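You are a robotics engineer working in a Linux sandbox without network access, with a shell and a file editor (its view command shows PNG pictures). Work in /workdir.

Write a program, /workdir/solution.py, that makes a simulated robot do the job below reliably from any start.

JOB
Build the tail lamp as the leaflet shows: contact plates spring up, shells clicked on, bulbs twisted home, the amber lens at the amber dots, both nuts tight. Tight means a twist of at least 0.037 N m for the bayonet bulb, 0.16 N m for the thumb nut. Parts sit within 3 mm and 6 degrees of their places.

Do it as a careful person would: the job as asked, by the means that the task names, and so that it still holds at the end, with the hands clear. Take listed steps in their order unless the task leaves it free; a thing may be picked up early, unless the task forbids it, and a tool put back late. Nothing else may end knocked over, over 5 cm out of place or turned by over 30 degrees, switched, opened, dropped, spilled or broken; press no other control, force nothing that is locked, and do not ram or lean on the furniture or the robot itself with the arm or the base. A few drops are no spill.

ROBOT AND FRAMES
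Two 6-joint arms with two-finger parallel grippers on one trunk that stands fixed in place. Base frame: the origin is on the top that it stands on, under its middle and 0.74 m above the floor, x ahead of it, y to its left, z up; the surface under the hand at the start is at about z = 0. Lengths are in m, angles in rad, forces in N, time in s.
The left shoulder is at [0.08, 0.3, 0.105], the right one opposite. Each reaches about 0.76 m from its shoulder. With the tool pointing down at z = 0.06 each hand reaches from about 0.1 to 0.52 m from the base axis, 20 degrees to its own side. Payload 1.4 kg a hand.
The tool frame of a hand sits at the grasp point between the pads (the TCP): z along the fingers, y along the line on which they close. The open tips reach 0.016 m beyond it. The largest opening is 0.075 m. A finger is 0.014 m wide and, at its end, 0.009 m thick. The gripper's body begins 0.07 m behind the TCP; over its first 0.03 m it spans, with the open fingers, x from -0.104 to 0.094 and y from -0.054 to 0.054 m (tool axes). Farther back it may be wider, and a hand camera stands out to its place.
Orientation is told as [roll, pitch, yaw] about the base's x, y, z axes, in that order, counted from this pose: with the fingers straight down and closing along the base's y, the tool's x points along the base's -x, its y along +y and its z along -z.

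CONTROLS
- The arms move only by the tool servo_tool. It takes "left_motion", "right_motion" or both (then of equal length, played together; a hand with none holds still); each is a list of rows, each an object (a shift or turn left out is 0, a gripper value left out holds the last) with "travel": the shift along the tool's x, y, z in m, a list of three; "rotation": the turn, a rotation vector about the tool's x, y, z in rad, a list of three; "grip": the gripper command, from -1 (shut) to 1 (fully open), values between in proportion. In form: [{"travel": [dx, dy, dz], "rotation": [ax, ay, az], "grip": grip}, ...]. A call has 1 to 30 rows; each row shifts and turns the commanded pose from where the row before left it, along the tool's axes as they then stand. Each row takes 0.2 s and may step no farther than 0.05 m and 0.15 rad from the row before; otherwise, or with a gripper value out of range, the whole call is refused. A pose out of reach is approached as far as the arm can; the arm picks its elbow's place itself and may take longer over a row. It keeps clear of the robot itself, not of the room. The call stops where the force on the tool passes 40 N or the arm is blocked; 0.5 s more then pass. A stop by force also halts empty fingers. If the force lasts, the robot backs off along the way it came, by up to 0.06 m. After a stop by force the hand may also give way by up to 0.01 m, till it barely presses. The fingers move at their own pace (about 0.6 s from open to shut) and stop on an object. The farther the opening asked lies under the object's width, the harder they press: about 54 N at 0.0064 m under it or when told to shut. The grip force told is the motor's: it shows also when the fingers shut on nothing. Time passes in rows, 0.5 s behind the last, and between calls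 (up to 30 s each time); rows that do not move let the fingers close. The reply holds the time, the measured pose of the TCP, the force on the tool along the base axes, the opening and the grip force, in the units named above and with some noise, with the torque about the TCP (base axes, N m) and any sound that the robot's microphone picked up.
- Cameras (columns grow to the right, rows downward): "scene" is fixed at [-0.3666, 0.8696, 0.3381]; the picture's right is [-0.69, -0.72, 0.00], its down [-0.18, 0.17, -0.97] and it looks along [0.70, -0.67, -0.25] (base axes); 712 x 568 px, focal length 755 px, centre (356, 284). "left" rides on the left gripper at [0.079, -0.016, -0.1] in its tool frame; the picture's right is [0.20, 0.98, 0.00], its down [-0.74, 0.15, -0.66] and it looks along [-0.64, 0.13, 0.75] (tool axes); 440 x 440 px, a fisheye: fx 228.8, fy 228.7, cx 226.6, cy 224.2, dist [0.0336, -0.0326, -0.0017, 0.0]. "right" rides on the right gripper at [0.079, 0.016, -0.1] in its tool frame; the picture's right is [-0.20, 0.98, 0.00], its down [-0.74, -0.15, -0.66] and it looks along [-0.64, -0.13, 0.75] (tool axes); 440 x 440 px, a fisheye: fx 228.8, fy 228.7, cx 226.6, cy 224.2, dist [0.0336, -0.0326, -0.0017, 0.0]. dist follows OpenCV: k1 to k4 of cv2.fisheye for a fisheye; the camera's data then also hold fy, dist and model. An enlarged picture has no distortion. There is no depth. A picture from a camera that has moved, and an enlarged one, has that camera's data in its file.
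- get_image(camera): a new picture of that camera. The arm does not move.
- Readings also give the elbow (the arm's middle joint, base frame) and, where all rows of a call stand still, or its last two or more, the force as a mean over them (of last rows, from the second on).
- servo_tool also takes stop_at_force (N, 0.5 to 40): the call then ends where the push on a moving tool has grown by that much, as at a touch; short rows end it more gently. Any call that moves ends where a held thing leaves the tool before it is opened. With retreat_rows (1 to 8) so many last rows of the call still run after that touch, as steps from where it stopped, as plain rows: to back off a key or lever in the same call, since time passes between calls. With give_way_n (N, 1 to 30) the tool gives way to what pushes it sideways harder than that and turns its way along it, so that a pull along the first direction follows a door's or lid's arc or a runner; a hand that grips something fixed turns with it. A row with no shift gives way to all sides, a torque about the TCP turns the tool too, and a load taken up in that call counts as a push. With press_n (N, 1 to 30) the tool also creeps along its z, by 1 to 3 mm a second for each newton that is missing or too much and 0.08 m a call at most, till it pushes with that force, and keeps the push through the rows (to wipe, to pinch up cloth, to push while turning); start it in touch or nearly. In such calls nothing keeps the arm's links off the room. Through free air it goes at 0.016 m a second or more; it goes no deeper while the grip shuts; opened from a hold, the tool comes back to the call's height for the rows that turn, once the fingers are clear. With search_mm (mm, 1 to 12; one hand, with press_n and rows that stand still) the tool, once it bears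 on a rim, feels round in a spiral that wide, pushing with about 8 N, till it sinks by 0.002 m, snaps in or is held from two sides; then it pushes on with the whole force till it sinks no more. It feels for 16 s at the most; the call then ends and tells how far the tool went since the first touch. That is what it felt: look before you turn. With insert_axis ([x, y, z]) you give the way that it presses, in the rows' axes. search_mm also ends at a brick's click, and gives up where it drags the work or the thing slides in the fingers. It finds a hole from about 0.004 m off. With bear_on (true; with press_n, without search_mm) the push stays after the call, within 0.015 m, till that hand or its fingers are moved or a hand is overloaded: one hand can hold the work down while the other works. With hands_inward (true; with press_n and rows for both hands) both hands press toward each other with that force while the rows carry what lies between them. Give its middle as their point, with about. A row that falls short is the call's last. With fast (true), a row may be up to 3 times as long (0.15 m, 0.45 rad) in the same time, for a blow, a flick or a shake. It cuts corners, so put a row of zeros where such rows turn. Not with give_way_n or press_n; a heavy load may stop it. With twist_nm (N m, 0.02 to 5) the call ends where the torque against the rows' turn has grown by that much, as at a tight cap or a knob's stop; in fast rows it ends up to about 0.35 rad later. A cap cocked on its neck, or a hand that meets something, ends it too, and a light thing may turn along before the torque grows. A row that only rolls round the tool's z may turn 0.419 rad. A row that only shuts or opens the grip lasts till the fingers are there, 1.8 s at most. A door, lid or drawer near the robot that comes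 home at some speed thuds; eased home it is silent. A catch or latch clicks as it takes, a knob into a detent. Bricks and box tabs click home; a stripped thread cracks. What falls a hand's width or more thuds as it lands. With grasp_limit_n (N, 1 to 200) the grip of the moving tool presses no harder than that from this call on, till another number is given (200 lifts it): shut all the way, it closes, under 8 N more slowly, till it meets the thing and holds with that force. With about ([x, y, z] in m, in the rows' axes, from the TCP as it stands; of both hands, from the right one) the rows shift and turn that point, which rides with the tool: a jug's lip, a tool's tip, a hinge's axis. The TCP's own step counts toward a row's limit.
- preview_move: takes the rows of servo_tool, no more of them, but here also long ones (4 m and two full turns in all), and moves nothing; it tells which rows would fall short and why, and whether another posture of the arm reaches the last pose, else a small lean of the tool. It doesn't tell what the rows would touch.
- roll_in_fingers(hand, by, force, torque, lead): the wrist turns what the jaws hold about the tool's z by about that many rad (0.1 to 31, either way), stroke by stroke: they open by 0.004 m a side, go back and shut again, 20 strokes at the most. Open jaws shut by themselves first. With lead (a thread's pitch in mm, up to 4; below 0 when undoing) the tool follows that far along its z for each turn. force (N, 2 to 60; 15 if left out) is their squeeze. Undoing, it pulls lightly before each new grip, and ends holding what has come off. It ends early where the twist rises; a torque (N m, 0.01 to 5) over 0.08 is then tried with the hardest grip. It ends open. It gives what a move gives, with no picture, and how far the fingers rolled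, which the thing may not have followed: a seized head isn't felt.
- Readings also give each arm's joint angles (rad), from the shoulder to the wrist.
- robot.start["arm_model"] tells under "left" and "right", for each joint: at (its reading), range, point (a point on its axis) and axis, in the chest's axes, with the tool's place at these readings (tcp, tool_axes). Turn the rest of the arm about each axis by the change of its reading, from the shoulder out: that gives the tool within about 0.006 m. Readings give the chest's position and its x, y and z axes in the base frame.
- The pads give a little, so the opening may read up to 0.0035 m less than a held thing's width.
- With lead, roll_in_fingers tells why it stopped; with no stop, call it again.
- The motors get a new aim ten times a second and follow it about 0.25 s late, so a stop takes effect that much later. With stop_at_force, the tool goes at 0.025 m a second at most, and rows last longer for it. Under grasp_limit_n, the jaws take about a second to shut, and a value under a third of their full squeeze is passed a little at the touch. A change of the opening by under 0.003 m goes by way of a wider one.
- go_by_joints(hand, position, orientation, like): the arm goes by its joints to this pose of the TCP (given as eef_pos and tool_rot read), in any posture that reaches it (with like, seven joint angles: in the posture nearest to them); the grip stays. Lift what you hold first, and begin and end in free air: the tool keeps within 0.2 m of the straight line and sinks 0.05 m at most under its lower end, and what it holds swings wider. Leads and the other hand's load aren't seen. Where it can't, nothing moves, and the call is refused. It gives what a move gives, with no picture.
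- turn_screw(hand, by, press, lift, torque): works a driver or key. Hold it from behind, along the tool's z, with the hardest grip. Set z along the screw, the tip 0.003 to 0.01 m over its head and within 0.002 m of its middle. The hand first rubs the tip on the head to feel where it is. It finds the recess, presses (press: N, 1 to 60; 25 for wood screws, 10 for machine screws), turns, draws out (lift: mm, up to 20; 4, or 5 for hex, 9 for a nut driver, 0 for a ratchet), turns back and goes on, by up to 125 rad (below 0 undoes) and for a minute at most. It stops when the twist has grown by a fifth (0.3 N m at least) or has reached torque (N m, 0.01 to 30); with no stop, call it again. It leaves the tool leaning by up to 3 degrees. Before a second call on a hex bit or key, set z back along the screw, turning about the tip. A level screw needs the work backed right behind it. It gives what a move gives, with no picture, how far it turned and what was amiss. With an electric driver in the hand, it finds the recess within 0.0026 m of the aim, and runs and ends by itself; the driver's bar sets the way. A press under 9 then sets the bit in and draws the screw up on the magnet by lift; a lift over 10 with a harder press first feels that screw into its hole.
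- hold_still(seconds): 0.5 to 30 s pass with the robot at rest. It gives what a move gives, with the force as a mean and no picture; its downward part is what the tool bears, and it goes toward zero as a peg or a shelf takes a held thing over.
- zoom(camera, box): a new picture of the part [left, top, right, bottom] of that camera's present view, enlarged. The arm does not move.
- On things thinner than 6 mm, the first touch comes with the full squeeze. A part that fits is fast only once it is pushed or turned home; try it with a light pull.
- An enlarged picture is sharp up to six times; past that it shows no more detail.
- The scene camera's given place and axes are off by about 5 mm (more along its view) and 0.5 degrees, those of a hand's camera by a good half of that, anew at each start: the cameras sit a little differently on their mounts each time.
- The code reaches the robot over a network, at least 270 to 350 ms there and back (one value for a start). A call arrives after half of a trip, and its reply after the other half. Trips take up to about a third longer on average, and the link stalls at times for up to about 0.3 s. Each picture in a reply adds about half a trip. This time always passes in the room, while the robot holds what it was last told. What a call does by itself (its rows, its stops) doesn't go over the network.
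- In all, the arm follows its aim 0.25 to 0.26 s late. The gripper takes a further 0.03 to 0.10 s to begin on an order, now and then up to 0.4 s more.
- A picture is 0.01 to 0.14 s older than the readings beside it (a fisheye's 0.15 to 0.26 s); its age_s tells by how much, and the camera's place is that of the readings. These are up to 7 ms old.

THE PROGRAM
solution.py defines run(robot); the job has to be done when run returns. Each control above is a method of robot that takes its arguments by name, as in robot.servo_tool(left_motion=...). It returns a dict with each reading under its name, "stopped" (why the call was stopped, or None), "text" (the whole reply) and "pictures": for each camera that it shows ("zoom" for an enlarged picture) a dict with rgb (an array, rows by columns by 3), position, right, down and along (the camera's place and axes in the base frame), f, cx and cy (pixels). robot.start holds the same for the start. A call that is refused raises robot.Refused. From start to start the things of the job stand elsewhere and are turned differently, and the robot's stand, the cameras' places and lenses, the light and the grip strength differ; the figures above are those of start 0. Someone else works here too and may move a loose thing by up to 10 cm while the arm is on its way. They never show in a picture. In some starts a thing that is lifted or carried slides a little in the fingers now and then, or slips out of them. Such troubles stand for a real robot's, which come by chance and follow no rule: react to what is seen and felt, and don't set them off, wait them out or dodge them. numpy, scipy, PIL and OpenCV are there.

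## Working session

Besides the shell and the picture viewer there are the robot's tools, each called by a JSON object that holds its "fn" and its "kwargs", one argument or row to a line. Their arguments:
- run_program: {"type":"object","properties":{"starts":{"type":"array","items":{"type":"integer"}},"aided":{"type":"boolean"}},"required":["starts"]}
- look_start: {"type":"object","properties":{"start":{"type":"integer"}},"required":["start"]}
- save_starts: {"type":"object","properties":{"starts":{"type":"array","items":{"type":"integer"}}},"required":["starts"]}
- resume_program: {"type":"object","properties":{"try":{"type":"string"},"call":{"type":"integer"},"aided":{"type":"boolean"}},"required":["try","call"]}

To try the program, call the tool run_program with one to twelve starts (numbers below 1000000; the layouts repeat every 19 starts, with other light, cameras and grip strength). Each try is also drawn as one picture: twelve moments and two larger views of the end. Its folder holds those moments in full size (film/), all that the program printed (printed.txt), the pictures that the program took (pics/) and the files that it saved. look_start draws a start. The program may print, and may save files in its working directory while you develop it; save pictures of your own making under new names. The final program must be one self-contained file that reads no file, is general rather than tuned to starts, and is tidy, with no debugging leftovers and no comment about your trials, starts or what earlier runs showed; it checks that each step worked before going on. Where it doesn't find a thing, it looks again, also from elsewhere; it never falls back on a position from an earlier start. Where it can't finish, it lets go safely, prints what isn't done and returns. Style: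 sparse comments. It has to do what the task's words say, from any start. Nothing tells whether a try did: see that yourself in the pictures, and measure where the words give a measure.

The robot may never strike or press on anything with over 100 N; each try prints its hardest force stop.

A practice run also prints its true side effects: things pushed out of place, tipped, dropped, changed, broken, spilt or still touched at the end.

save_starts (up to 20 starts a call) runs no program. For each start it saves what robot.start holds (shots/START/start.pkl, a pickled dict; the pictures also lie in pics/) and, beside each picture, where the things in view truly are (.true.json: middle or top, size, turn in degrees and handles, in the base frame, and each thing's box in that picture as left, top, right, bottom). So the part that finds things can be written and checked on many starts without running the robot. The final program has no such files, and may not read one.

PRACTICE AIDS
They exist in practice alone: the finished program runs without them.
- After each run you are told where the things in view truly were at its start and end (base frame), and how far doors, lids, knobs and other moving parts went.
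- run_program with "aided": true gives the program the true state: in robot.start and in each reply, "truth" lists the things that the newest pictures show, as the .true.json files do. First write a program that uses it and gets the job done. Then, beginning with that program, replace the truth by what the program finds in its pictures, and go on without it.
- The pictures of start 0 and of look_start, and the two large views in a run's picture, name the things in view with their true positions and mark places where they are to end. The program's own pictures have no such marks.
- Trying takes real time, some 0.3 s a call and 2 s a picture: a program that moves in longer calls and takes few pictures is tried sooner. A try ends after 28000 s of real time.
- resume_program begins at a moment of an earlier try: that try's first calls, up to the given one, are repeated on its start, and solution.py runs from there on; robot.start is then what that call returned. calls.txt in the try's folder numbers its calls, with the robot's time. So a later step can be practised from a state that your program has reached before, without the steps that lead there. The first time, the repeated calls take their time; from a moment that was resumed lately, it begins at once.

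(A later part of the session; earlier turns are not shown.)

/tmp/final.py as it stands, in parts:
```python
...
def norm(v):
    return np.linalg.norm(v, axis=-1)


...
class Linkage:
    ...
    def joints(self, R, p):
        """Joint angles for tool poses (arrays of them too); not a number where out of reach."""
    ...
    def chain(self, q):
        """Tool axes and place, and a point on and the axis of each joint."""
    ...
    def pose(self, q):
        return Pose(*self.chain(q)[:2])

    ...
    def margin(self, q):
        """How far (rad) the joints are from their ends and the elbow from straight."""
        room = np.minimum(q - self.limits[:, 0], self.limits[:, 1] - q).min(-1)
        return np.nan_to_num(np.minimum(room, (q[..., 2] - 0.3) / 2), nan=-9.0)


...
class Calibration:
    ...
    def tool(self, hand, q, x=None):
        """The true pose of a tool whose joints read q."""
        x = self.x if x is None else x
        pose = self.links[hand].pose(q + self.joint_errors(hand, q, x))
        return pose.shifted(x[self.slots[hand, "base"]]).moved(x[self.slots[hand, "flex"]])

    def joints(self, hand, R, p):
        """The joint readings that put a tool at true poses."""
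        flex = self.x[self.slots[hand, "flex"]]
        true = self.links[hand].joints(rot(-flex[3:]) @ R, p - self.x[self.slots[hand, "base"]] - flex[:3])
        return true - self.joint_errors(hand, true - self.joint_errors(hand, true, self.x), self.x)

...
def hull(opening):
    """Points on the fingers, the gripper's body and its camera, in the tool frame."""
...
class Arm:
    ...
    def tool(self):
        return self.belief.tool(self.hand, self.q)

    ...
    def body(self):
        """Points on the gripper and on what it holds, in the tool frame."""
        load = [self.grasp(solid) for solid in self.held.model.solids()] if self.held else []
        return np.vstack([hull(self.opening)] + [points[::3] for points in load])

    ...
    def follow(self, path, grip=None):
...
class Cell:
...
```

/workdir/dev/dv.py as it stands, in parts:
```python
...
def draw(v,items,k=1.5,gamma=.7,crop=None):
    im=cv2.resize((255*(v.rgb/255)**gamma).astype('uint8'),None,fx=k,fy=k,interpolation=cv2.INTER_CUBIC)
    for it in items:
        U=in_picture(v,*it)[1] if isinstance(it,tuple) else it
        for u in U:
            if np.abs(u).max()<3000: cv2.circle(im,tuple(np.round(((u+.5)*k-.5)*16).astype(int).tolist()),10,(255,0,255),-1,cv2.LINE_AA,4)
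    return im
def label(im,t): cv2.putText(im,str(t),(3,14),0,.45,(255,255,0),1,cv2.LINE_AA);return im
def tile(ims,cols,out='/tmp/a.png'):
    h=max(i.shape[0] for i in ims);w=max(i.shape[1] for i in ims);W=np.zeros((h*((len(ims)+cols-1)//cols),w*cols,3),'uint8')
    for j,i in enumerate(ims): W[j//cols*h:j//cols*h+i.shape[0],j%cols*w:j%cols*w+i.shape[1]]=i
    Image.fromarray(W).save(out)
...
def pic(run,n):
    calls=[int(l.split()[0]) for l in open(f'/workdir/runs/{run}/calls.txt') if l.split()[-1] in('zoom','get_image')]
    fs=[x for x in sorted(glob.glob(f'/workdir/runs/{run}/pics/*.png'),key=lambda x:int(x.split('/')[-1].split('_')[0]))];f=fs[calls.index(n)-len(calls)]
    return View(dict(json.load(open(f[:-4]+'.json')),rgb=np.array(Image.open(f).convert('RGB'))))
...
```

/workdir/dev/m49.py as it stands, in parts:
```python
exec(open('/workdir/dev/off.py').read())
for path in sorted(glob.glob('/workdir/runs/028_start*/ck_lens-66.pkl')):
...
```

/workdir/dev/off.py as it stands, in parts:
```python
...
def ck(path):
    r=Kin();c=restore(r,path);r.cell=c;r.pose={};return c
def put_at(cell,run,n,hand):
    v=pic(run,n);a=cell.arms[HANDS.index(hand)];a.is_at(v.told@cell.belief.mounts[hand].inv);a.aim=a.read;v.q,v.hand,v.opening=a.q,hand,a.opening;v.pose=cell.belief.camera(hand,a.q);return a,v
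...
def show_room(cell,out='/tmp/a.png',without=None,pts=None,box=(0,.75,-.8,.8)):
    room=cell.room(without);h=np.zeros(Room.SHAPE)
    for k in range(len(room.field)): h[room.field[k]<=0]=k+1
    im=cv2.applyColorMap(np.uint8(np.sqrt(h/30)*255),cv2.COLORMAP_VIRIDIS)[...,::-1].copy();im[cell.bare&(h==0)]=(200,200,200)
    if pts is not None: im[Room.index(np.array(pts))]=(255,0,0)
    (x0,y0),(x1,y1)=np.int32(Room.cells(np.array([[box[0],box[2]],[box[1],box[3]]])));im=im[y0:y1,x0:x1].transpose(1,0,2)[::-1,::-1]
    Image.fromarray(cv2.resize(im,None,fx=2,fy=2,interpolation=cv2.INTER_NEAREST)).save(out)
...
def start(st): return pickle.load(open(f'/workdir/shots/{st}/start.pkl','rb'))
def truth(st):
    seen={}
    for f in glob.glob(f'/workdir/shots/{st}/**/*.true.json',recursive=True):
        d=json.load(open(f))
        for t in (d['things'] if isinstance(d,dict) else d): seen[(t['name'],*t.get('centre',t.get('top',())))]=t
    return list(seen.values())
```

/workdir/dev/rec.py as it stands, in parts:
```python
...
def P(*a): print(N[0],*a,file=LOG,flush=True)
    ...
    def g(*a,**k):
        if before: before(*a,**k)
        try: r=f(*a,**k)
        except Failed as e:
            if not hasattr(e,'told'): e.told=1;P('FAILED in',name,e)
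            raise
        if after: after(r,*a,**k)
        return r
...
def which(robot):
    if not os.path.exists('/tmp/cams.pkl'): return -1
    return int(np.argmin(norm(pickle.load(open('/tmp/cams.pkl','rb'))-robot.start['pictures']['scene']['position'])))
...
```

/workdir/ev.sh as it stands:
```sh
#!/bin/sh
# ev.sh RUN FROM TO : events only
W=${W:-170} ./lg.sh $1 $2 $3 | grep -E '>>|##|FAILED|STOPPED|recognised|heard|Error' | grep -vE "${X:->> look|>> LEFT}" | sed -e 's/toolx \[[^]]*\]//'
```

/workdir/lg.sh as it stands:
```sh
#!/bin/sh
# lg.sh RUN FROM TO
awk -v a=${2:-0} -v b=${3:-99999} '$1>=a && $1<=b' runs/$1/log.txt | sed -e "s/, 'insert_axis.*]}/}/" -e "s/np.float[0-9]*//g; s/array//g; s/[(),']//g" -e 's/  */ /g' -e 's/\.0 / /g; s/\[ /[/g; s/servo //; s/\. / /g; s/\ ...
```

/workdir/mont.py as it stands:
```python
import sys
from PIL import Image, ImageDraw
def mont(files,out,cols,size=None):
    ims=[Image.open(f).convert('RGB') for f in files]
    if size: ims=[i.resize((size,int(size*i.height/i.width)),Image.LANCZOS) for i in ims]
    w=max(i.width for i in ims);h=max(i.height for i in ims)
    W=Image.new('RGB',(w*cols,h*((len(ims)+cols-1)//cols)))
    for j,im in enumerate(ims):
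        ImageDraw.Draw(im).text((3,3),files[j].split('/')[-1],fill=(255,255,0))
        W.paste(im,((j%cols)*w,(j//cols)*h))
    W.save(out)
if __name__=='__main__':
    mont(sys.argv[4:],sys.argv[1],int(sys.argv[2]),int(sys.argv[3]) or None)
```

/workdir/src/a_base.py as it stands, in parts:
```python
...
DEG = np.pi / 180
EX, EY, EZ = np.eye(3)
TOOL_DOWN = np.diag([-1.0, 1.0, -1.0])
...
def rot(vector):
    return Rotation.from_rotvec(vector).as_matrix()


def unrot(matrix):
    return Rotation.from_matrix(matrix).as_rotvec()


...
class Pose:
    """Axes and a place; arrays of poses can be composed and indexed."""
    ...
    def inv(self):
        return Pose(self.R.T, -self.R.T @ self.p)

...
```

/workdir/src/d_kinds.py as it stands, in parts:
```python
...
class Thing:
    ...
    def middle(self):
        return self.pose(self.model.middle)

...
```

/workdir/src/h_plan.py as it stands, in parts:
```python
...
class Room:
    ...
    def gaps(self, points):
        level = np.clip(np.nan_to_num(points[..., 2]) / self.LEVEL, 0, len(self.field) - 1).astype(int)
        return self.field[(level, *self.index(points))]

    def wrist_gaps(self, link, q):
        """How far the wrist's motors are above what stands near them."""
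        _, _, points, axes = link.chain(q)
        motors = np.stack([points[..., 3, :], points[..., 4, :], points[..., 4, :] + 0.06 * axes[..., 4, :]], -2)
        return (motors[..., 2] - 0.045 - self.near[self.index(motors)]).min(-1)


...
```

```bash
cd /workdir; cat > dev/m60.py <<'E'
exec(open('/workdir/dev/dv.py').read())
ims=[]
for run,n in [('029_start43',290),('029_start43',308),('029_start43',370),('029_start43',373),('029_start43',376),('029_start43',324)]:
    v=pic(run,n);k=440/v.size.max();ims.append(label(cv2.resize((255*(v.rgb/255)**.7).astype('uint8'),None,fx=k,fy=k),n))
tile(ims,3)
E
python3 dev/m60.py; for r in runs/029_start*; do echo $r $(grep -E 'fit bulb' $r/log.txt | awk '{c[$1]++} END{for(k in c) if(c[k]>8) printf "%s ",k}'); done
```

```text
runs/029_start38 277 322 325 336 372 375 378 388
runs/029_start39 246 346
runs/029_start40 239 276 315
runs/029_start41 242
runs/029_start42 231 274 322
runs/029_start43 290 324 370 373 376 459
runs/029_start44 305
runs/029_start45 250 292
runs/029_start46 307 319 366
runs/029_start47
runs/029_start48
runs/029_start49
```

View /tmp/a.png

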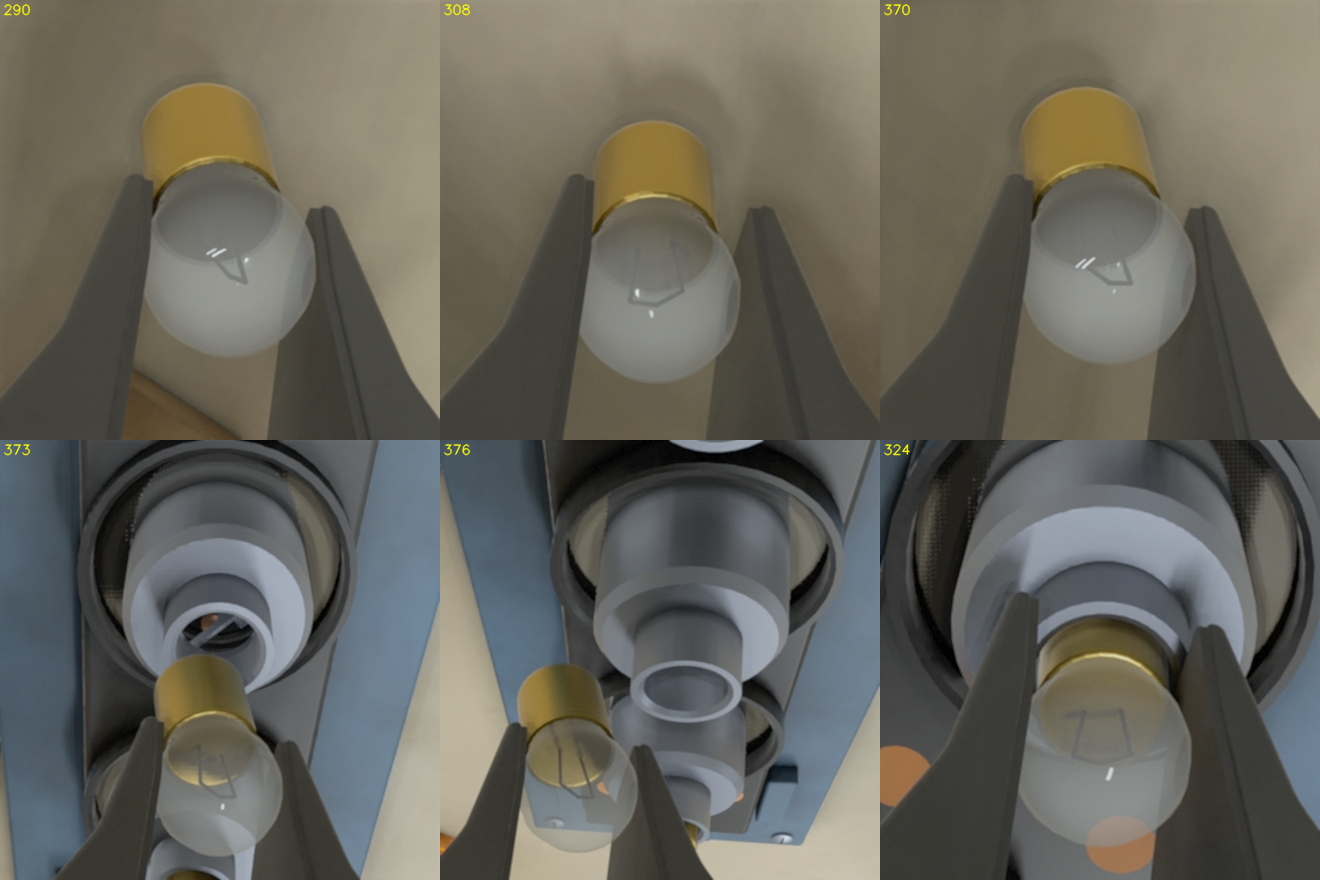

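```bash
cd /workdir; cat > dev/m61.py <<'E'
exec(open('/workdir/dev/off.py').read())
c=ck('029_start43/ck_survey.pkl')
a,v=put_at(c,'029_start43',55,'left');a.opening=.049
print(np.degrees(a.q), a.tool.p*1000, a.tool.z)
room=c.room();pts=a.tool(a.body());g=room.gaps(pts);i=np.argsort(g)[:6]
for k in i: print(g[k]*1000,pts[k]*1000,a.body()[k]*1000)
print(room.wrist_gaps(a.link,a.q)*1000,a.link.chain(a.q)[2]*1000)
for t in truth(5):
    p=np.array(t.get('centre',t.get('top')))
    if norm(p[:2]-[.24,.29])<.2: print(t['name'],p,t.get('size'),t.get('yaw'))
print([(t.kind.name,np.round(t.middle*1000)) for t in c.things if norm(t.middle[:2]-[.24,.29])<.2])
show_room(c,pts=pts,box=(0,.6,0,.6))
E
python3 dev/m61.py; ls runs/029_start43/film | head -20
```

```text
[-10.97  24.25  96.18  91.65   5.78   9.01] [242.38 288.54  41.34] [-0.51  0.21 -0.83]
10.090699 [346.7  219.69  43.98] [-100.  -27.  -70.]
14.090699 [352.36 188.12  68.47] [-100.  -54. -100.]
17.6814 [344.71 191.3   55.97] [-100.  -54.  -85.]
20.300001 [337.06 194.48  43.46] [-100.  -54.  -70.]
21.499998 [356.34 244.91  44.49] [-100.    0.  -70.]
21.499998 [356.34 244.91  44.49] [-100.   -0.  -70.]
62.79128466918292 [[ 59.9  300.     0.  ]
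 [ 79.54 296.2  104.9 ]
 [185.97 275.57 345.6 ]
 [399.52 234.2  217.85]
 [360.94 241.67 155.16]
 [360.94 241.67 155.16]]
bulb contact plate [0.19 0.35 0.03] [0.027, 0.028, 0.014] -69.0
bulb contact plate [0.21 0.41 0.01] [0.027, 0.028, 0.014] -20.0
bulb contact plate [0.25 0.29 0.01] [0.027, 0.028, 0.014] 160.0
white lens [0.28 0.41 0.03] [0.052, 0.052, 0.061] -10.0
socket shell [0.37 0.38 0.02] [0.038, 0.038, 0.033] 94.0
socket shell [0.33 0.31 0.02] [0.038, 0.038, 0.033] 37.0
[('socket shell', array([357., 165.,  33.])), ('bulb', array([357., 165.,  53.])), ('contact plate', array([357., 165.,  23.])), ('white lens', array([276., 408.,  31.]))]
00_0s.png
01_53s.png
02_103s.png
03_265s.png
04_373s.png
05_606s.png
06_840s.png
07_1227s.png
08_1436s.png
09_1771s.png
10_2083s.png
11_2513s.png
```

```bash
cd /workdir; for s in 47 48; do echo == $s; W=190 ./ev.sh 029_start$s 40 400 | grep -vE '>>|heard' | head -44; done; python3 mont.py /tmp/a.png 2 700 shots/9/pics/*scene.png shots/10/pics/*scene.png; ls shots/9 shots/9/pics
```

```text
== 47
49 ## examine contact plate [163.9 20.7 3 ] 0.89
53 recognised contact plate 0.21 [261.8 73.9 3.7] 82
54 recognised contact plate 0.26 [151.4 147.7 -7.2] 100
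58 recognised None 0.00 None
59 recognised None 0.00 None
62 recognised contact plate 0.66 [162.1 21.1 7.9] 26
62 ## take contact plate [162.4 19.9 8.4] tilt 26 right cost 0.5 lean 0 final 0
86 ## examine contact plate [221.7 211.8 3 ] 0.86
90 recognised contact plate 0.76 [219.1 209.2 2.5] 0
90 ## take contact plate [219.1 209.2 3 ] tilt 0 left cost 0.9 lean 10 final 0
115 ## examine contact plate [137.1 178.5 3 ] 0.88
118 recognised contact plate 0.71 [137.5 175.9 8.6] 28
118 FAILED in advance the contact plate cannot be reached
118 ## examine contact plate [137.2 177.3 8.7] 1.00
121 recognised None 0.00 None
127 FAILED in travel the right hand did not get where it was sent
129 recognised contact plate 0.79 [135.4 177.7 11.8] 26
129 FAILED in advance the contact plate cannot be reached
129 ## examine contact plate [135.2 179 14.5] 1.00
139 recognised contact plate 0.36 [140.9 169.4 12.3] 24
139 ## survey
193 ## examine contact plate [139.3 177.7 3 ] 0.88
199 recognised contact plate 0.70 [136.5 173.2 8.3] 27
199 ## take contact plate [136.5 174.6 8.6] tilt 28 left cost 2.4 lean 37 final 0
205 FAILED in take the left hand did not get where it was sent
205 ## recover
207 ## examine contact plate [136.9 176.8 10.8] 1.00
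210 recognised contact plate 0.77 [137.9 174.1 9.1] 26
210 ## take contact plate [137.7 175.4 8.5] tilt 27 right cost 3.3 lean 43 final 0
218 FAILED in take the right hand did not get where it was sent
218 ## recover
220 ## examine contact plate [136.4 178.6 13 ] 1.00
230 recognised contact plate 0.34 [141.9 167.8 24.4] 102
230 ## survey
284 ## examine contact plate [139.1 177.9 3 ] 0.88
292 recognised None 0.00 None
292 ## survey
344 ## examine contact plate [139.3 177.4 3 ] 1.00
347 recognised contact plate 0.70 [135.9 178.3 10.1] 26
347 FAILED in advance the contact plate cannot be reached
347 ## examine contact plate [135.7 179.6 12.7] 1.00
357 recognised contact plate 0.35 [138 178.1 11.1] 102
357 ## survey
== 48
47 ## examine contact plate [137.8 269.5 3 ] 0.75
51 recognised contact plate 0.61 [139.3 271.8 12.3] 0
51 FAILED in advance the contact plate cannot be reached
51 ## examine contact plate [139.3 271.8 15.3] 1.00
54 recognised contact plate 0.65 [139.1 272.1 11.8] 0
54 FAILED in advance the contact plate cannot be reached
54 ## examine contact plate [194.7 393.9 3 ] 0.90
57 recognised contact plate 0.71 [195.7 395.8 6.7] 24
57 ## take contact plate [197 395.6 8.2] tilt 25 left cost 3.2 lean 10 final 0
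81 ## examine contact plate [220.3 491.1 3 ] 0.73
84 recognised contact plate 0.79 [223.3 494.4 2.2] 0
84 ## take contact plate [223.3 494.4 3 ] tilt 0 left cost 0.2 lean 0 final 0
87 FAILED in take the contact plate is not where it was
87 ## recover
89 ## examine contact plate [223.3 494.4 3 ] 1.00
92 recognised contact plate 0.79 [252.8 452.6 1.3] 1
92 ## take contact plate [252.8 452.6 3 ] tilt 0 left cost 0.3 lean 0 final 0
116 ## examine contact plate [139.1 272.1 14.8] 1.00
119 recognised contact plate 0.61 [140.5 273.1 10.6] 0
119 FAILED in advance the contact plate cannot be reached
119 ## examine contact plate [140.5 273.1 13.6] 1.00
122 recognised contact plate 0.64 [140.2 273.5 8.6] 4
122 FAILED in advance the contact plate cannot be reached
122 ## examine contact plate [140.2 273.5 11.6] 1.00
125 recognised contact plate 0.66 [140.2 273.8 8.1] 4
125 ## take contact plate [140.2 273.8 11.1] tilt 0 left cost 4.6 lean 37 final 0
125 FAILED in travel there is no clear way to a pose
125 ## recover
127 ## examine contact plate [140.2 273.8 11.1] 1.00
130 recognised contact plate 0.64 [140.2 273.7 8.4] 4
130 ## take contact plate [140.2 273.7 11.4] tilt 0 left cost 7.6 lean 37 final 0
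130 FAILED in travel there is no clear way to a pose
130 ## recover
132 ## examine contact plate [140.2 273.7 11.4] 1.00
135 recognised contact plate 0.64 [140.4 273.6 8.6] 4
135 ## take contact plate [140.4 273.6 11.6] tilt 0 left cost 10.6 lean 37 final 0
135 FAILED in travel there is no clear way to a pose
135 ## recover
137 ## examine contact plate [140.4 273.6 11.6] 1.00
140 recognised contact plate 0.65 [140 273.3 8.2] 4
140 ## take contact plate [140 273.3 11.2] tilt 0 left cost 13.6 lean 37 final 0
140 FAILED in travel there is no clear way to a pose
140 ## recover
142 ## examine contact plate [140 273.3 11.2] 1.00
shots/9:
pics
start.pkl

shots/9/pics:
000_left.json
000_left.png
000_left.true.json
000_right.json
000_right.png
000_right.true.json
000_scene.json
000_scene.png
000_scene.true.json
```

View /tmp/a.png

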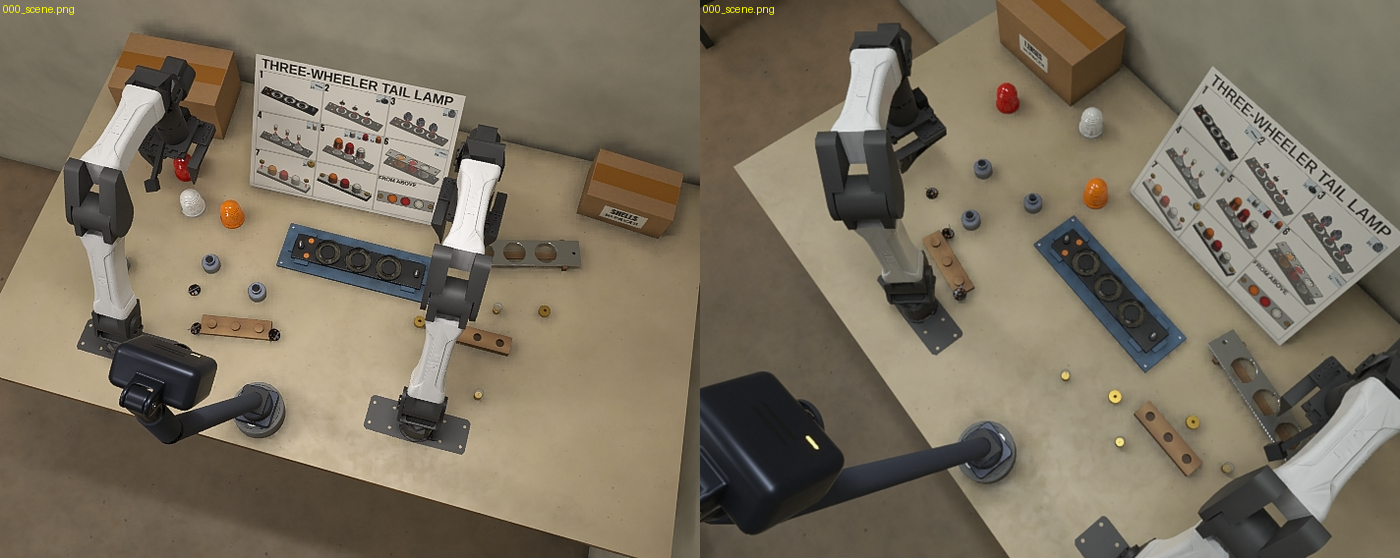

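```bash
cd /workdir; W=420 ./lg.sh 029_start47 199 220 | grep -v 'fit '; W=420 ./lg.sh 029_start47 122 128 | grep -v 'fit '; cat > dev/m62.py <<'E'
exec(open('/workdir/dev/off.py').read())
for st in range(19):
    print(st,[(t['name'].split()[-1],*np.round(np.array(t['centre'])*1000).astype(int).tolist(),t['yaw'],t.get('tilt')) for t in truth(st) if 'centre' in t and min(norm(np.array(t['centre'][:2])-[.06,k*.3]) for k in(-1,1))<.16])
c=ck('029_start47/ck_survey.pkl');print(np.degrees(c.arms[0].link.limits),c.arms[0].link.lengths,c.arms[0].link.wrist,c.arms[0].link.shoulder)
E
python3 dev/m62.py
```

```text
199 recognised contact plate 0.70 [136.5 173.2 8.3] 27
199 ## take contact plate [136.5 174.6 8.6] tilt 28 left cost 2.4 lean 37 final 0
200 l 16 t540 [137.6 179.4 65.6] F [-1 -1 3] Tz-0.05 w22.6 [head pan tilt: [-0.021 0.963]]
202 l 6 t543 [136.3 180.2 40.8] F [2 -1 1] Tz-0.03 w22.6 [head pan tilt: [-0.021 0.963]]
204 l 4 t545 [136.1 180.3 40.8] F [1 -1 2] Tz-0.01 w22.6 ["left hand out of reach approached as far as the arm can: row 1 row 1: the arm would meet the robots body; short by 0.005 m and 0.017 rad" head pan tilt: [-0.021 0.963]]
205 sync l [136 180.3 40.8] [head pan tilt: [-0.021 0.963]]
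205 FAILED in take the left hand did not get where it was sent
205 ## recover
206 l 1 t547 [136 180.3 40.8] F [0 -1 -1] Tz-0.02 w36.4 [head pan tilt: [-0.021 0.963]]
207 l 5 t549 [136.2 179.8 60 ] F [1 0 -1] Tz-0.02 w36.4 [head pan tilt: [-0.021 0.963]]
207 ## examine contact plate [136.9 176.8 10.8] 1.00
208 l 12 t554 [136.1 160.9 89.5] F [2 -2 2] Tz0.07 w75.3 [head pan tilt: [-0.021 0.963]]
210 recognised contact plate 0.77 [137.9 174.1 9.1] 26
210 ## take contact plate [137.7 175.4 8.5] tilt 27 right cost 3.3 lean 43 final 0
211 l 22 t565 [232.6 395.5 130 ] F [4 2 2] Tz-0.09 w75.3 [head pan tilt: [-0.021 0.963]]
212 r 30 t574 [133 158.3 106.6] F [-1 -6 -2] Tz-0.03 w22.8 [head pan tilt: [-0.021 0.963]]
213 r 4 t575 [135.9 175.9 59.8] F [0 -2 -1] Tz-0.01 w22.8 [head pan tilt: [-0.021 0.963]]
215 r 5 t578 [136.4 181.4 44 ] F [-1 -4 1] Tz-0.08 w22.8 [head pan tilt: [-0.021 0.963]]
217 r 5 t580 [136.8 180.3 38.7] F [2 7 1] Tz0.03 w22.8 ["right hand out of reach approached as far as the arm can: row 3 row 3: the arm would meet the robots body; short by 0.003 m and 0 rad" head pan tilt: [-0.021 0.963]]
218 sync r [136.4 179.7 37.7] [head pan tilt: [-0.021 0.963]]
218 FAILED in take the right hand did not get where it was sent
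218 ## recover
219 r 1 t582 [136.6 182 40.4] F [-1 0 1] Tz-0.03 w36.7 [head pan tilt: [-0.021 0.963]]
220 r 5 t584 [137.1 182.7 64.4] F [-2 -10 -2] Tz0.03 w36.7 [head pan tilt: [-0.021 0.963]]
220 ## examine contact plate [136.4 178.6 13 ] 1.00
122 l 22 t292 [153.6 181.2 87.6] F [2 -2 2] Tz0.05 w74.3 [head pan tilt: [-0.021 0.963]]
124 l 25 t300 [235.5 393.2 130.9] F [-1 0 -1] Tz-0.04 w74.3 [head pan tilt: [-0.021 0.963]]
125 r 30 t312 [173.4 142.8 201.4] F [-2 -9 -6] Tz-0.05 w74.9 [head pan tilt: [-0.021 0.963]]
126 r 7 t313 [138.5 157.1 199.3] F [0 -11 -5] Tz-0.02 w74.9 [right hand out of reach approached as far as the arm can: row 2 row 2: the arm would meet the other arm; short by 0.023 m and 0.052 rad the right forearm leant on something up to 5 N head pan tilt: [-0.021 0.963]]
127 sync r [138.7 156.7 199.8] [the right forearm leant on something up to 4 N head pan tilt: [-0.021 0.963]]
127 FAILED in travel the right hand did not get where it was sent
0 [('bulb', 128, -180, 19, -162.0, 0)]
1 [('plate', 212, 342, 25, -166.0, 0)]
2 []
3 [('plate', 198, 335, 7, 51.0, 0)]
4 []
5 [('plate', 191, 348, 25, -69.0, 0)]
6 [('plate', 144, 397, 7, 163.0, 0)]
7 []
8 [('plate', 193, 299, 7, -34.0, 0)]
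9 [('plate', 129, 181, 12, 23.0, 28), ('bulb', 144, -401, 19, -25.0, 0)]
10 [('plate', 133, 267, 17, -66.0, 0)]
11 []
12 []
13 [('shell', 215, -281, 17, 0.0, 0)]
14 []
15 [('plate', 194, 331, 25, -166.0, 0), ('plate', 167, 244, 7, -20.0, 0)]
16 [('plate', 151, 423, 22, -13.0, 30), ('plate', 160, 367, 7, -149.0, 0), ('board', 119, 445, 9, -52.0, 0)]
17 [('plate', 172, 321, 7, 140.0, 0)]
18 [('bulb', 174, -341, 19, -46.0, 0), ('bulb', 215, -328, 19, 97.0, 0)]
[[-143.24  143.24]
 [ -88.01  117.99]
 [ -11.75  161.25]
 [ -74.24  101.76]
 [ -88.     88.  ]
 [-118.    118.  ]] [0.26 0.25 0.07] [-0.04  0.   -0.17] [0.02 0.11]
```

```bash
cd /workdir; cat mk.sh; cat src/a_base.py | sed -n 1,100p | grep -nE '^def|^class|^[A-Z]|    def'; cat > dev/x30.py <<'E'


def run(robot):
    cell=Cell(robot);st=which(robot);P('start',st)
    out=[]
    def prev(arm,poses):
        rows=[]
        for a,b in zip([arm.aim]+poses,poses):
            m=a.inv@b;rows.append({"travel":m.p.round(6).tolist(),"rotation":unrot(m.R).round(6).tolist()})
        try: r=robot.preview_move(**{arm.hand+'_motion':rows})
        except robot.Refused as e: return 'REFUSED '+str(e)
        return r['text']
    arm=cell.arms[0]
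    first=True
    for yaw in (0,90,-90):
      for x,y in [(.13,.3),(.14,.3),(.15,.3),(.16,.3),(.18,.3),(.133,.267),(.129,.181),(.14,.181),(.15,.181),(.16,.181),(.129,.15),(.129,.12),(.129,.08),(.1,.15),(.06,.15),(.144,.397),(.13,.43)]:
        a=np.arctan2(y-.3,x-.06)
        R=rot(EZ*(a+yaw*DEG))@TOOL_DOWN
        poses=[Pose(R,[.06+.25*np.cos(a),.3+.25*np.sin(a),.12]),Pose(R,[x,y,.11])]+[Pose(R,[x,y,z]) for z in np.arange(.1,.009,-.01)]
        t=prev(arm,poses)
        P(yaw,x,y,t.replace('\n',' | ')[:700])
E
./mk.sh dev/x30.py
```

```text
#!/bin/sh
cd /workdir; cat src/[a-z]_*.py dev/rec.py "$@" > solution.py; python3 -m py_compile solution.py
12:MM = 1e-3
13:DEG = np.pi / 180
14:EX, EY, EZ = np.eye(3)
15:TOOL_DOWN = np.diag([-1.0, 1.0, -1.0])
16:HANDS = ("left", "right")
17:OPENING = 0.075
22:def rot(vector):
26:def unrot(matrix):
30:def norm(v):
34:def unit(v):
39:def flat(v):
43:def angle(a, b):
47:def turn_onto(a, b):
55:def steps(reach, step):
59:class Pose:
62:    def __init__(self, R=np.eye(3), p=np.zeros(3)):
65:    def __matmul__(self, other):
68:    def __getitem__(self, index):
71:    def __call__(self, points):
75:    def inv(self):
79:    def z(self):
82:    def shifted(self, shift):
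85:    def moved(self, step):
89:    def minus(self, other):
93:def stack(poses):
97:def turns(count):
```

{"fn": "run_program", "kwargs": {
  "starts": [47]
}}

```text
start 47: the program ran to its end; ended at 18 s after 51 calls; force stops 0; side effects: none; picture: runs/030_start47/film.png
truly, at the start (base frame, m): bulb contact plate middle [0.129, 0.181, 0.012], turned 23.0 degrees; bulb contact plate middle [0.21, 0.212, 0.007], turned 45.0 degrees; bulb contact plate middle [0.159, 0.018, 0.012], turned 70.0 degrees; amber lens middle [0.392, 0.191, 0.031], turned -174.0 degrees; red lens middle [0.476, 0.328, 0.031], turned -81.0 degrees; white lens middle [0.394, 0.282, 0.031], turned 122.0 degrees; bezel middle [0.465, -0.411, 0.017], turned -75.0 degrees; socket shell middle [0.221, 0.38, 0.017], turned 165.0 degrees; bayonet bulb middle [0.203, -0.287, 0.019], turned -71.0 degrees; socket shell middle [0.273, 0.196, 0.017], turned -151.0 degrees; socket shell middle [0.237, 0.083, 0.017], turned 104.0 degrees; bayonet bulb middle [0.33, -0.401, 0.019], turned 166.0 degrees; thumb nut middle [0.263, -0.256, 0.008], turned 92.0 degrees; thumb nut middle [0.354, -0.496, 0.008], turned 30.0 degrees; bezel rest middle [0.465, -0.411, 0.007], turned -75.0 degrees; bulb block middle [0.26, -0.375, 0.009], turned -90.0 degrees
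truly, at the end (base frame, m): bulb contact plate middle [0.129, 0.181, 0.012], turned 23.0 degrees; bulb contact plate middle [0.21, 0.212, 0.007], turned 45.0 degrees; bulb contact plate middle [0.159, 0.018, 0.012], turned 70.0 degrees; amber lens middle [0.392, 0.191, 0.031], turned -174.0 degrees; red lens middle [0.476, 0.328, 0.031], turned -81.0 degrees; white lens middle [0.394, 0.282, 0.031], turned 122.0 degrees; bezel middle [0.465, -0.411, 0.017], turned -75.0 degrees; socket shell middle [0.221, 0.38, 0.017], turned 165.0 degrees; bayonet bulb middle [0.203, -0.287, 0.019], turned -71.0 degrees; socket shell middle [0.273, 0.196, 0.017], turned -151.0 degrees; socket shell middle [0.237, 0.083, 0.017], turned 104.0 degrees; bayonet bulb middle [0.33, -0.401, 0.019], turned 166.0 degrees; thumb nut middle [0.263, -0.256, 0.008], turned 92.0 degrees; thumb nut middle [0.354, -0.496, 0.008], turned 30.0 degrees; bezel rest middle [0.465, -0.411, 0.007], turned -75.0 degrees; bulb block middle [0.26, -0.375, 0.009], turned -90.0 degrees
```

```bash
cd /workdir; cut -c1-330 runs/030_start47/log.txt | head -30; echo; cut -c1-200 runs/030_start47/log.txt | tail -22
```

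```text
0 start 3
0 0 0.13 0.3 left hand would fall short: row 2, 3, 4, 5, 6, 7, 8, 9, 10, 11, 12 (row 2: the arm would meet the robot's body; short by 0.024 m and 0.0 rad; no clear posture reaches the last pose from here)
0 0 0.14 0.3 left hand would fall short: row 2, 3, 4, 5, 6, 7, 8, 9, 10, 11, 12 (row 2: the arm would meet the robot's body; short by 0.015 m and 0.0 rad; no clear posture reaches the last pose from here)
0 0 0.15 0.3 left hand would fall short: row 2, 3, 4, 5, 6, 7, 8, 9, 10, 11, 12 (row 2: the arm would meet the robot's body; short by 0.005 m and 0.0 rad; no clear posture reaches the last pose from here; it does with the tool turned by [0.367, 0.367, 0.0] rad about the base axes)
0 0 0.16 0.3 left hand would fall short: row 3, 4, 5, 6, 7, 8, 9, 10, 11, 12 (row 3: the arm would meet the robot's body; short by 0.005 m and 0.0 rad; no clear posture reaches the last pose from here; it does with the tool turned by [0.367, 0.367, 0.0] rad about the base axes)
0 0 0.18 0.3 left hand would fall short: row 5, 6, 7, 8, 9, 10, 11, 12 (row 5: the arm would meet the robot's body; short by 0.005 m and 0.0 rad; no clear posture reaches the last pose from here; it does with the tool turned by [0.0, 0.524, 0.0] rad about the base axes)
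0 0 0.133 0.267 left hand would fall short: row 2, 3, 4, 5, 6, 7, 8, 9, 10, 11, 12 (row 2: the arm would meet the robot's body; short by 0.015 m and 0.0 rad; no clear posture reaches the last pose from here)
0 0 0.129 0.181 left hand would fall short: row 7, 8, 9, 10, 11, 12 (row 7: the arm would meet the robot's body; short by 0.01 m and 0.0 rad; no clear posture reaches the last pose from here; it does with the tool turned by [0.227, 0.14, 0.0] rad about the base axes)
0 0 0.14 0.181 left hand would fall short: row 7, 8, 9, 10, 11, 12 (row 7: the arm would meet the robot's body; short by 0.004 m and 0.0 rad; no clear posture reaches the last pose from here; it does with the tool turned by [0.209, 0.14, 0.0] rad about the base axes)
0 0 0.15 0.181 left hand would fall short: row 8, 9, 10, 11, 12 (row 8: the arm would meet the robot's body; short by 0.007 m and 0.0 rad; no clear posture reaches the last pose from here; it does with the tool turned by [0.035, 0.262, 0.0] rad about the base axes)
0 0 0.16 0.181 left hand would fall short: row 9, 10, 11, 12 (row 9: the arm would meet the robot's body; short by 0.005 m and 0.0 rad; no clear posture reaches the last pose from here; it does with the tool turned by [0.017, 0.262, 0.0] rad about the base axes)
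0 0 0.129 0.15 left hand would fall short: row 12 (row 12: the arm would meet the robot's body; short by 0.004 m and 0.0 rad; no clear posture reaches the last pose from here; it does with the tool turned by [0.087, 0.244, 0.0] rad about the base axes)
0 0 0.129 0.12 every row is in reach
0 0 0.129 0.08 every row is in reach
0 0 0.1 0.15 left hand would fall short: row 9, 10, 11, 12 (row 9: the arm would meet the robot's body; short by 0.005 m and 0.0 rad; no clear posture reaches the last pose from here; it does with the tool turned by [0.14, 0.227, 0.0] rad about the base axes)
0 0 0.06 0.15 left hand would fall short: row 1, 2, 3, 4, 5, 6, 7, 8, 9, 10, 11, 12 (row 1: the arm would meet the robot's body; short by 0.004 m and 0.017 rad; no clear posture reaches the last pose from here)
0 0 0.144 0.397 left hand would fall short: row 6, 7, 8, 9, 10, 11, 12 (row 6: the arm would meet the robot's body; short by 0.009 m and 0.0 rad; no clear posture reaches the last pose from here; it does with the tool turned by [-0.524, -0.035, 0.0] rad about the base axes)
0 0 0.13 0.43 left hand would fall short: row 8, 9, 10, 11, 12 (row 8: the arm would meet the robot's body; short by 0.009 m and 0.0 rad; no clear posture reaches the last pose from here; it does with the tool turned by [-0.244, -0.07, 0.0] rad about the base axes)
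0 90 0.13 0.3 left hand would fall short: row 2, 3, 4, 5, 6, 7, 8, 9, 10, 11, 12 (row 2: the arm would meet the robot's body; short by 0.046 m and 0.0 rad; no clear posture reaches the last pose from here)
0 90 0.14 0.3 left hand would fall short: row 2, 3, 4, 5, 6, 7, 8, 9, 10, 11, 12 (row 2: the arm would meet the robot's body; short by 0.036 m and 0.0 rad; no clear posture reaches the last pose from here)
0 90 0.15 0.3 left hand would fall short: row 2, 3, 4, 5, 6, 7, 8, 9, 10, 11, 12 (row 2: the arm would meet the robot's body; short by 0.027 m and 0.0 rad; no clear posture reaches the last pose from here)
0 90 0.16 0.3 left hand would fall short: row 2, 3, 4, 5, 6, 7, 8, 9, 10, 11, 12 (row 2: the arm would meet the robot's body; short by 0.017 m and 0.0 rad; no clear posture reaches the last pose from here; it does with the tool turned by [-0.367, 0.367, 0.0] rad about the base axes)
0 90 0.18 0.3 left hand would fall short: row 3, 4, 5, 6, 7, 8, 9, 10, 11, 12 (row 3: the arm would meet the robot's body; short by 0.005 m and 0.0 rad; no clear posture reaches the last pose from here; it does with the tool turned by [-0.192, 0.192, 0.0] rad about the base axes)
0 90 0.133 0.267 left hand would fall short: row 2, 3, 4, 5, 6, 7, 8, 9, 10, 11, 12 (row 2: the arm would meet the robot's body; short by 0.038 m and 0.0 rad; no clear posture reaches the last pose from here)
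0 90 0.129 0.181 left hand would fall short: row 6, 7, 8, 9, 10, 11, 12 (row 6: the arm would meet the robot's body; short by 0.005 m and 0.0 rad; no clear posture reaches the last pose from here; it does with the tool turned by [-0.262, 0.454, 0.0] rad about the base axes)
0 90 0.14 0.181 left hand would fall short: row 9, 10, 11, 12 (row 9: the arm would meet the robot's body; short by 0.006 m and 0.0 rad; no clear posture reaches the last pose from here; it does with the tool turned by [-0.14, 0.209, 0.0] rad about the base axes)
0 90 0.15 0.181 every row is in reach
0 90 0.16 0.181 every row is in reach
0 90 0.129 0.15 every row is in reach
0 90 0.129 0.12 every row is in reach

0 90 0.129 0.08 every row is in reach
0 90 0.1 0.15 left hand would fall short: row 6, 7, 8, 9, 10, 11, 12 (row 6: the arm would meet the robot's body; short by 0.005 m and 0.0 rad; no clear posture reaches the last pose from here; it doe
0 90 0.06 0.15 left hand would fall short: row 6, 7, 8, 9, 10, 11, 12 (row 6: the arm would meet the robot's body; short by 0.005 m and 0.0 rad; no clear posture reaches the last pose from here)
0 90 0.144 0.397 left hand would fall short: row 6, 7, 8, 9, 10, 11, 12 (row 6: the arm would meet the robot's body; short by 0.01 m and 0.0 rad; no clear posture reaches the last pose from here)
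0 90 0.13 0.43 left hand would fall short: row 8, 9, 10, 11, 12 (row 8: the arm would meet the robot's body; short by 0.013 m and 0.0 rad; no clear posture reaches the last pose from here; it does wit
0 -90 0.13 0.3 left hand would fall short: row 2, 3, 4, 5, 6, 7, 8, 9, 10, 11, 12 (row 2: the arm would meet the robot's body; short by 0.046 m and 0.0 rad; no clear posture reaches the last pose from
0 -90 0.14 0.3 left hand would fall short: row 2, 3, 4, 5, 6, 7, 8, 9, 10, 11, 12 (row 2: the arm would meet the robot's body; short by 0.035 m and 0.0 rad; no clear posture reaches the last pose from
0 -90 0.15 0.3 left hand would fall short: row 2, 3, 4, 5, 6, 7, 8, 9, 10, 11, 12 (row 2: the arm would meet the robot's body; short by 0.025 m and 0.0 rad; no clear posture reaches the last pose from
0 -90 0.16 0.3 left hand would fall short: row 2, 3, 4, 5, 6, 7, 8, 9, 10, 11, 12 (row 2: the arm would meet the robot's body; short by 0.015 m and 0.0 rad; no clear posture reaches the last pose from
0 -90 0.18 0.3 left hand would fall short: row 4, 5, 6, 7, 8, 9, 10, 11, 12 (row 4: the arm would meet the robot's body; short by 0.012 m and 0.0 rad; no clear posture reaches the last pose from here;
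0 -90 0.133 0.267 left hand would fall short: row 2, 3, 4, 5, 6, 7, 8, 9, 10, 11, 12 (row 2: the arm would meet the robot's body; short by 0.037 m and 0.0 rad; no clear posture reaches the last pose f
0 -90 0.129 0.181 left hand would fall short: row 6, 7, 8, 9, 10, 11, 12 (row 6: the arm would meet the robot's body; short by 0.005 m and 0.0 rad; no clear posture reaches the last pose from here)
0 -90 0.14 0.181 left hand would fall short: row 8, 9, 10, 11, 12 (row 8: the arm would meet the robot's body; short by 0.013 m and 0.0 rad; no clear posture reaches the last pose from here)
0 -90 0.15 0.181 left hand would fall short: row 9, 10, 11, 12 (row 9: the arm would meet the robot's body; short by 0.005 m and 0.0 rad; no clear posture reaches the last pose from here; it does with
0 -90 0.16 0.181 left hand would fall short: row 11, 12 (row 11: the arm would meet the robot's body; short by 0.005 m and 0.0 rad; no clear posture reaches the last pose from here; it does with the t
0 -90 0.129 0.15 left hand would fall short: row 11, 12 (row 11: the arm would meet the robot's body; short by 0.005 m and 0.0 rad; no clear posture reaches the last pose from here; it does with the t
0 -90 0.129 0.12 every row is in reach
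0 -90 0.129 0.08 every row is in reach
0 -90 0.1 0.15 left hand would fall short: row 6, 7, 8, 9, 10, 11, 12 (row 6: the arm would meet the robot's body; short by 0.005 m and 0.0 rad; no clear posture reaches the last pose from here)
0 -90 0.06 0.15 left hand would fall short: row 1, 2, 3, 4, 5, 6, 7, 8, 9, 10, 11, 12 (row 1: joint 6 at its end (1 is at the shoulder); short by 0.208 m and 1.536 rad; no clear posture reaches the la
0 -90 0.144 0.397 left hand would fall short: row 6, 7, 8, 9, 10, 11, 12 (row 6: the arm would meet the robot's body; short by 0.005 m and 0.0 rad; no clear posture reaches the last pose from here; it
0 -90 0.13 0.43 left hand would fall short: row 9, 10, 11, 12 (row 9: the arm would meet the robot's body; short by 0.006 m and 0.0 rad; no clear posture reaches the last pose from here; it does with 
```

```bash
cd /workdir; cat > dev/x31.py <<'E'


def run(robot):
    cell=Cell(robot);st=which(robot);P('start',st)
    rng=np.random.default_rng(int(abs(robot.start['left_eef_pos'][2])*1e6))
    def prev(arm,poses):
        rows=[]
        for a,b in zip([arm.aim]+poses,poses):
            m=a.inv@b;rows.append({"travel":m.p.round(6).tolist(),"rotation":unrot(m.R).round(6).tolist()})
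        try: r=robot.preview_move(**{arm.hand+'_motion':rows})
        except robot.Refused as e: return 'REFUSED '+str(e)
        return r['text']
    out=[]
    L,Rr=cell.arms
    def batch(arm,count,draw):
        n=0
        while n<count:
            p=draw();t=rng.uniform(0,2*np.pi)
            R=rot(np.array([np.cos(t),np.sin(t),0])*rng.uniform(0,60)*DEG)@rot(EZ*rng.uniform(0,2*np.pi))@TOOL_DOWN
            q=arm.link.joints(R,p)
            if not arm.link.margin(q)>1*DEG or (hull(.02)@R[2]).min()+p[2]<-.005: continue
            safe=np.r_[q[0],np.radians([10,85,85]),q[4],q[5]]
            path=[arm.link.pose(x) for x in np.vstack([np.linspace(arm.q,safe,4)[1:],np.linspace(safe,q,5)[1:]])]
            out.append((arm.hand,q,prev(arm,path)));n+=1
    def near(r0,r1,z1):
        def f():
            r,a=rng.uniform(r0,r1),rng.uniform(-80,80)*DEG
            return np.array([.06+r*np.cos(a),.3+r*np.sin(a),rng.uniform(.012,z1)])
        return f
    batch(L,250,near(.06,.12,.06));batch(L,250,near(.1,.19,.12))
    cell.fixtures[:]=0
    L.follow(np.linspace(L.q,np.radians([45,-10,99,90,0,0]),20))
    batch(Rr,300,lambda:np.array([rng.uniform(.06,.22),rng.uniform(-.1,.3),rng.uniform(.012,.12)]))
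    pickle.dump((out,cell.start0),open('data.pkl','wb'))
E
./mk.sh dev/x31.py
```

```text
(no output)
```

{"fn": "run_program", "kwargs": {
  "starts": [47,38]
}}

```text
start 47: the program ran to its end; ended at 286 s after 801 calls; force stops 0; side effects: none; picture: runs/031_start47/film.png
truly, at the start (base frame, m): bulb contact plate middle [0.129, 0.181, 0.012], turned 23.0 degrees; bulb contact plate middle [0.21, 0.212, 0.007], turned 45.0 degrees; bulb contact plate middle [0.159, 0.018, 0.012], turned 70.0 degrees; amber lens middle [0.392, 0.191, 0.031], turned -174.0 degrees; red lens middle [0.476, 0.328, 0.031], turned -81.0 degrees; white lens middle [0.394, 0.282, 0.031], turned 122.0 degrees; bezel middle [0.465, -0.411, 0.017], turned -75.0 degrees; socket shell middle [0.221, 0.38, 0.017], turned 165.0 degrees; bayonet bulb middle [0.203, -0.287, 0.019], turned -71.0 degrees; socket shell middle [0.273, 0.196, 0.017], turned -151.0 degrees; socket shell middle [0.237, 0.083, 0.017], turned 104.0 degrees; bayonet bulb middle [0.33, -0.401, 0.019], turned 166.0 degrees; thumb nut middle [0.263, -0.256, 0.008], turned 92.0 degrees; thumb nut middle [0.354, -0.496, 0.008], turned 30.0 degrees; bezel rest middle [0.465, -0.411, 0.007], turned -75.0 degrees; bulb block middle [0.26, -0.375, 0.009], turned -90.0 degrees
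truly, at the end (base frame, m): bulb contact plate middle [0.129, 0.181, 0.012], turned 23.0 degrees; bulb contact plate middle [0.21, 0.212, 0.007], turned 45.0 degrees; bulb contact plate middle [0.159, 0.018, 0.012], turned 70.0 degrees; amber lens middle [0.392, 0.191, 0.031], turned -174.0 degrees; red lens middle [0.476, 0.328, 0.031], turned -81.0 degrees; white lens middle [0.394, 0.282, 0.031], turned 122.0 degrees; bezel middle [0.465, -0.411, 0.017], turned -75.0 degrees; socket shell middle [0.221, 0.38, 0.017], turned 165.0 degrees; bayonet bulb middle [0.203, -0.287, 0.019], turned -71.0 degrees; socket shell middle [0.273, 0.196, 0.017], turned -151.0 degrees; socket shell middle [0.237, 0.083, 0.017], turned 104.0 degrees; bayonet bulb middle [0.33, -0.401, 0.019], turned 166.0 degrees; thumb nut middle [0.263, -0.256, 0.008], turned 92.0 degrees; thumb nut middle [0.354, -0.496, 0.008], turned 30.0 degrees; bezel rest middle [0.465, -0.411, 0.007], turned -75.0 degrees; bulb block middle [0.26, -0.375, 0.009], turned -90.0 degrees

start 38: the program ran to its end; ended at 245 s after 801 calls; force stops 0; side effects: none; picture: runs/031_start38/film.png
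truly, at the start (base frame, m): bulb contact plate middle [0.184, 0.472, 0.007], turned -44.0 degrees; bulb contact plate middle [0.248, 0.349, 0.005], turned -129.0 degrees; bulb contact plate middle [0.294, 0.288, 0.007], turned -5.0 degrees; amber lens middle [0.454, 0.332, 0.031], turned -6.0 degrees; red lens middle [0.483, 0.508, 0.031], turned -117.0 degrees; white lens middle [0.429, 0.416, 0.031], turned 76.0 degrees; bezel middle [0.477, -0.223, 0.017], turned -88.0 degrees; socket shell middle [0.278, 0.412, 0.017], turned 23.0 degrees; bayonet bulb middle [0.167, -0.104, 0.019], turned -55.0 degrees; socket shell middle [0.343, 0.442, 0.017], turned -81.0 degrees; bayonet bulb middle [0.128, -0.18, 0.019], turned -162.0 degrees; socket shell middle [0.476, 0.184, 0.017], turned 81.0 degrees; bayonet bulb middle [0.302, -0.2, 0.019], turned -12.0 degrees; thumb nut middle [0.365, -0.101, 0.008], turned 166.0 degrees; thumb nut middle [0.394, -0.252, 0.008], turned 85.0 degrees; bezel rest middle [0.477, -0.223, 0.007], turned -88.0 degrees
truly, at the end (base frame, m): bulb contact plate middle [0.184, 0.472, 0.007], turned -44.0 degrees; bulb contact plate middle [0.248, 0.349, 0.005], turned -129.0 degrees; bulb contact plate middle [0.294, 0.288, 0.007], turned -5.0 degrees; amber lens middle [0.454, 0.332, 0.031], turned -6.0 degrees; red lens middle [0.483, 0.508, 0.031], turned -117.0 degrees; white lens middle [0.429, 0.416, 0.031], turned 76.0 degrees; bezel middle [0.477, -0.223, 0.017], turned -88.0 degrees; socket shell middle [0.278, 0.412, 0.017], turned 23.0 degrees; bayonet bulb middle [0.167, -0.104, 0.019], turned -55.0 degrees; socket shell middle [0.343, 0.442, 0.017], turned -81.0 degrees; bayonet bulb middle [0.128, -0.18, 0.019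], turned -162.0 degrees; socket shell middle [0.476, 0.184, 0.017], turned 81.0 degrees; bayonet bulb middle [0.302, -0.2, 0.019], turned -12.0 degrees; thumb nut middle [0.365, -0.101, 0.008], turned 166.0 degrees; thumb nut middle [0.394, -0.252, 0.008], turned 85.0 degrees; plate board middle [0.184, 0.359, 0.009], turned -65.0 degrees
```

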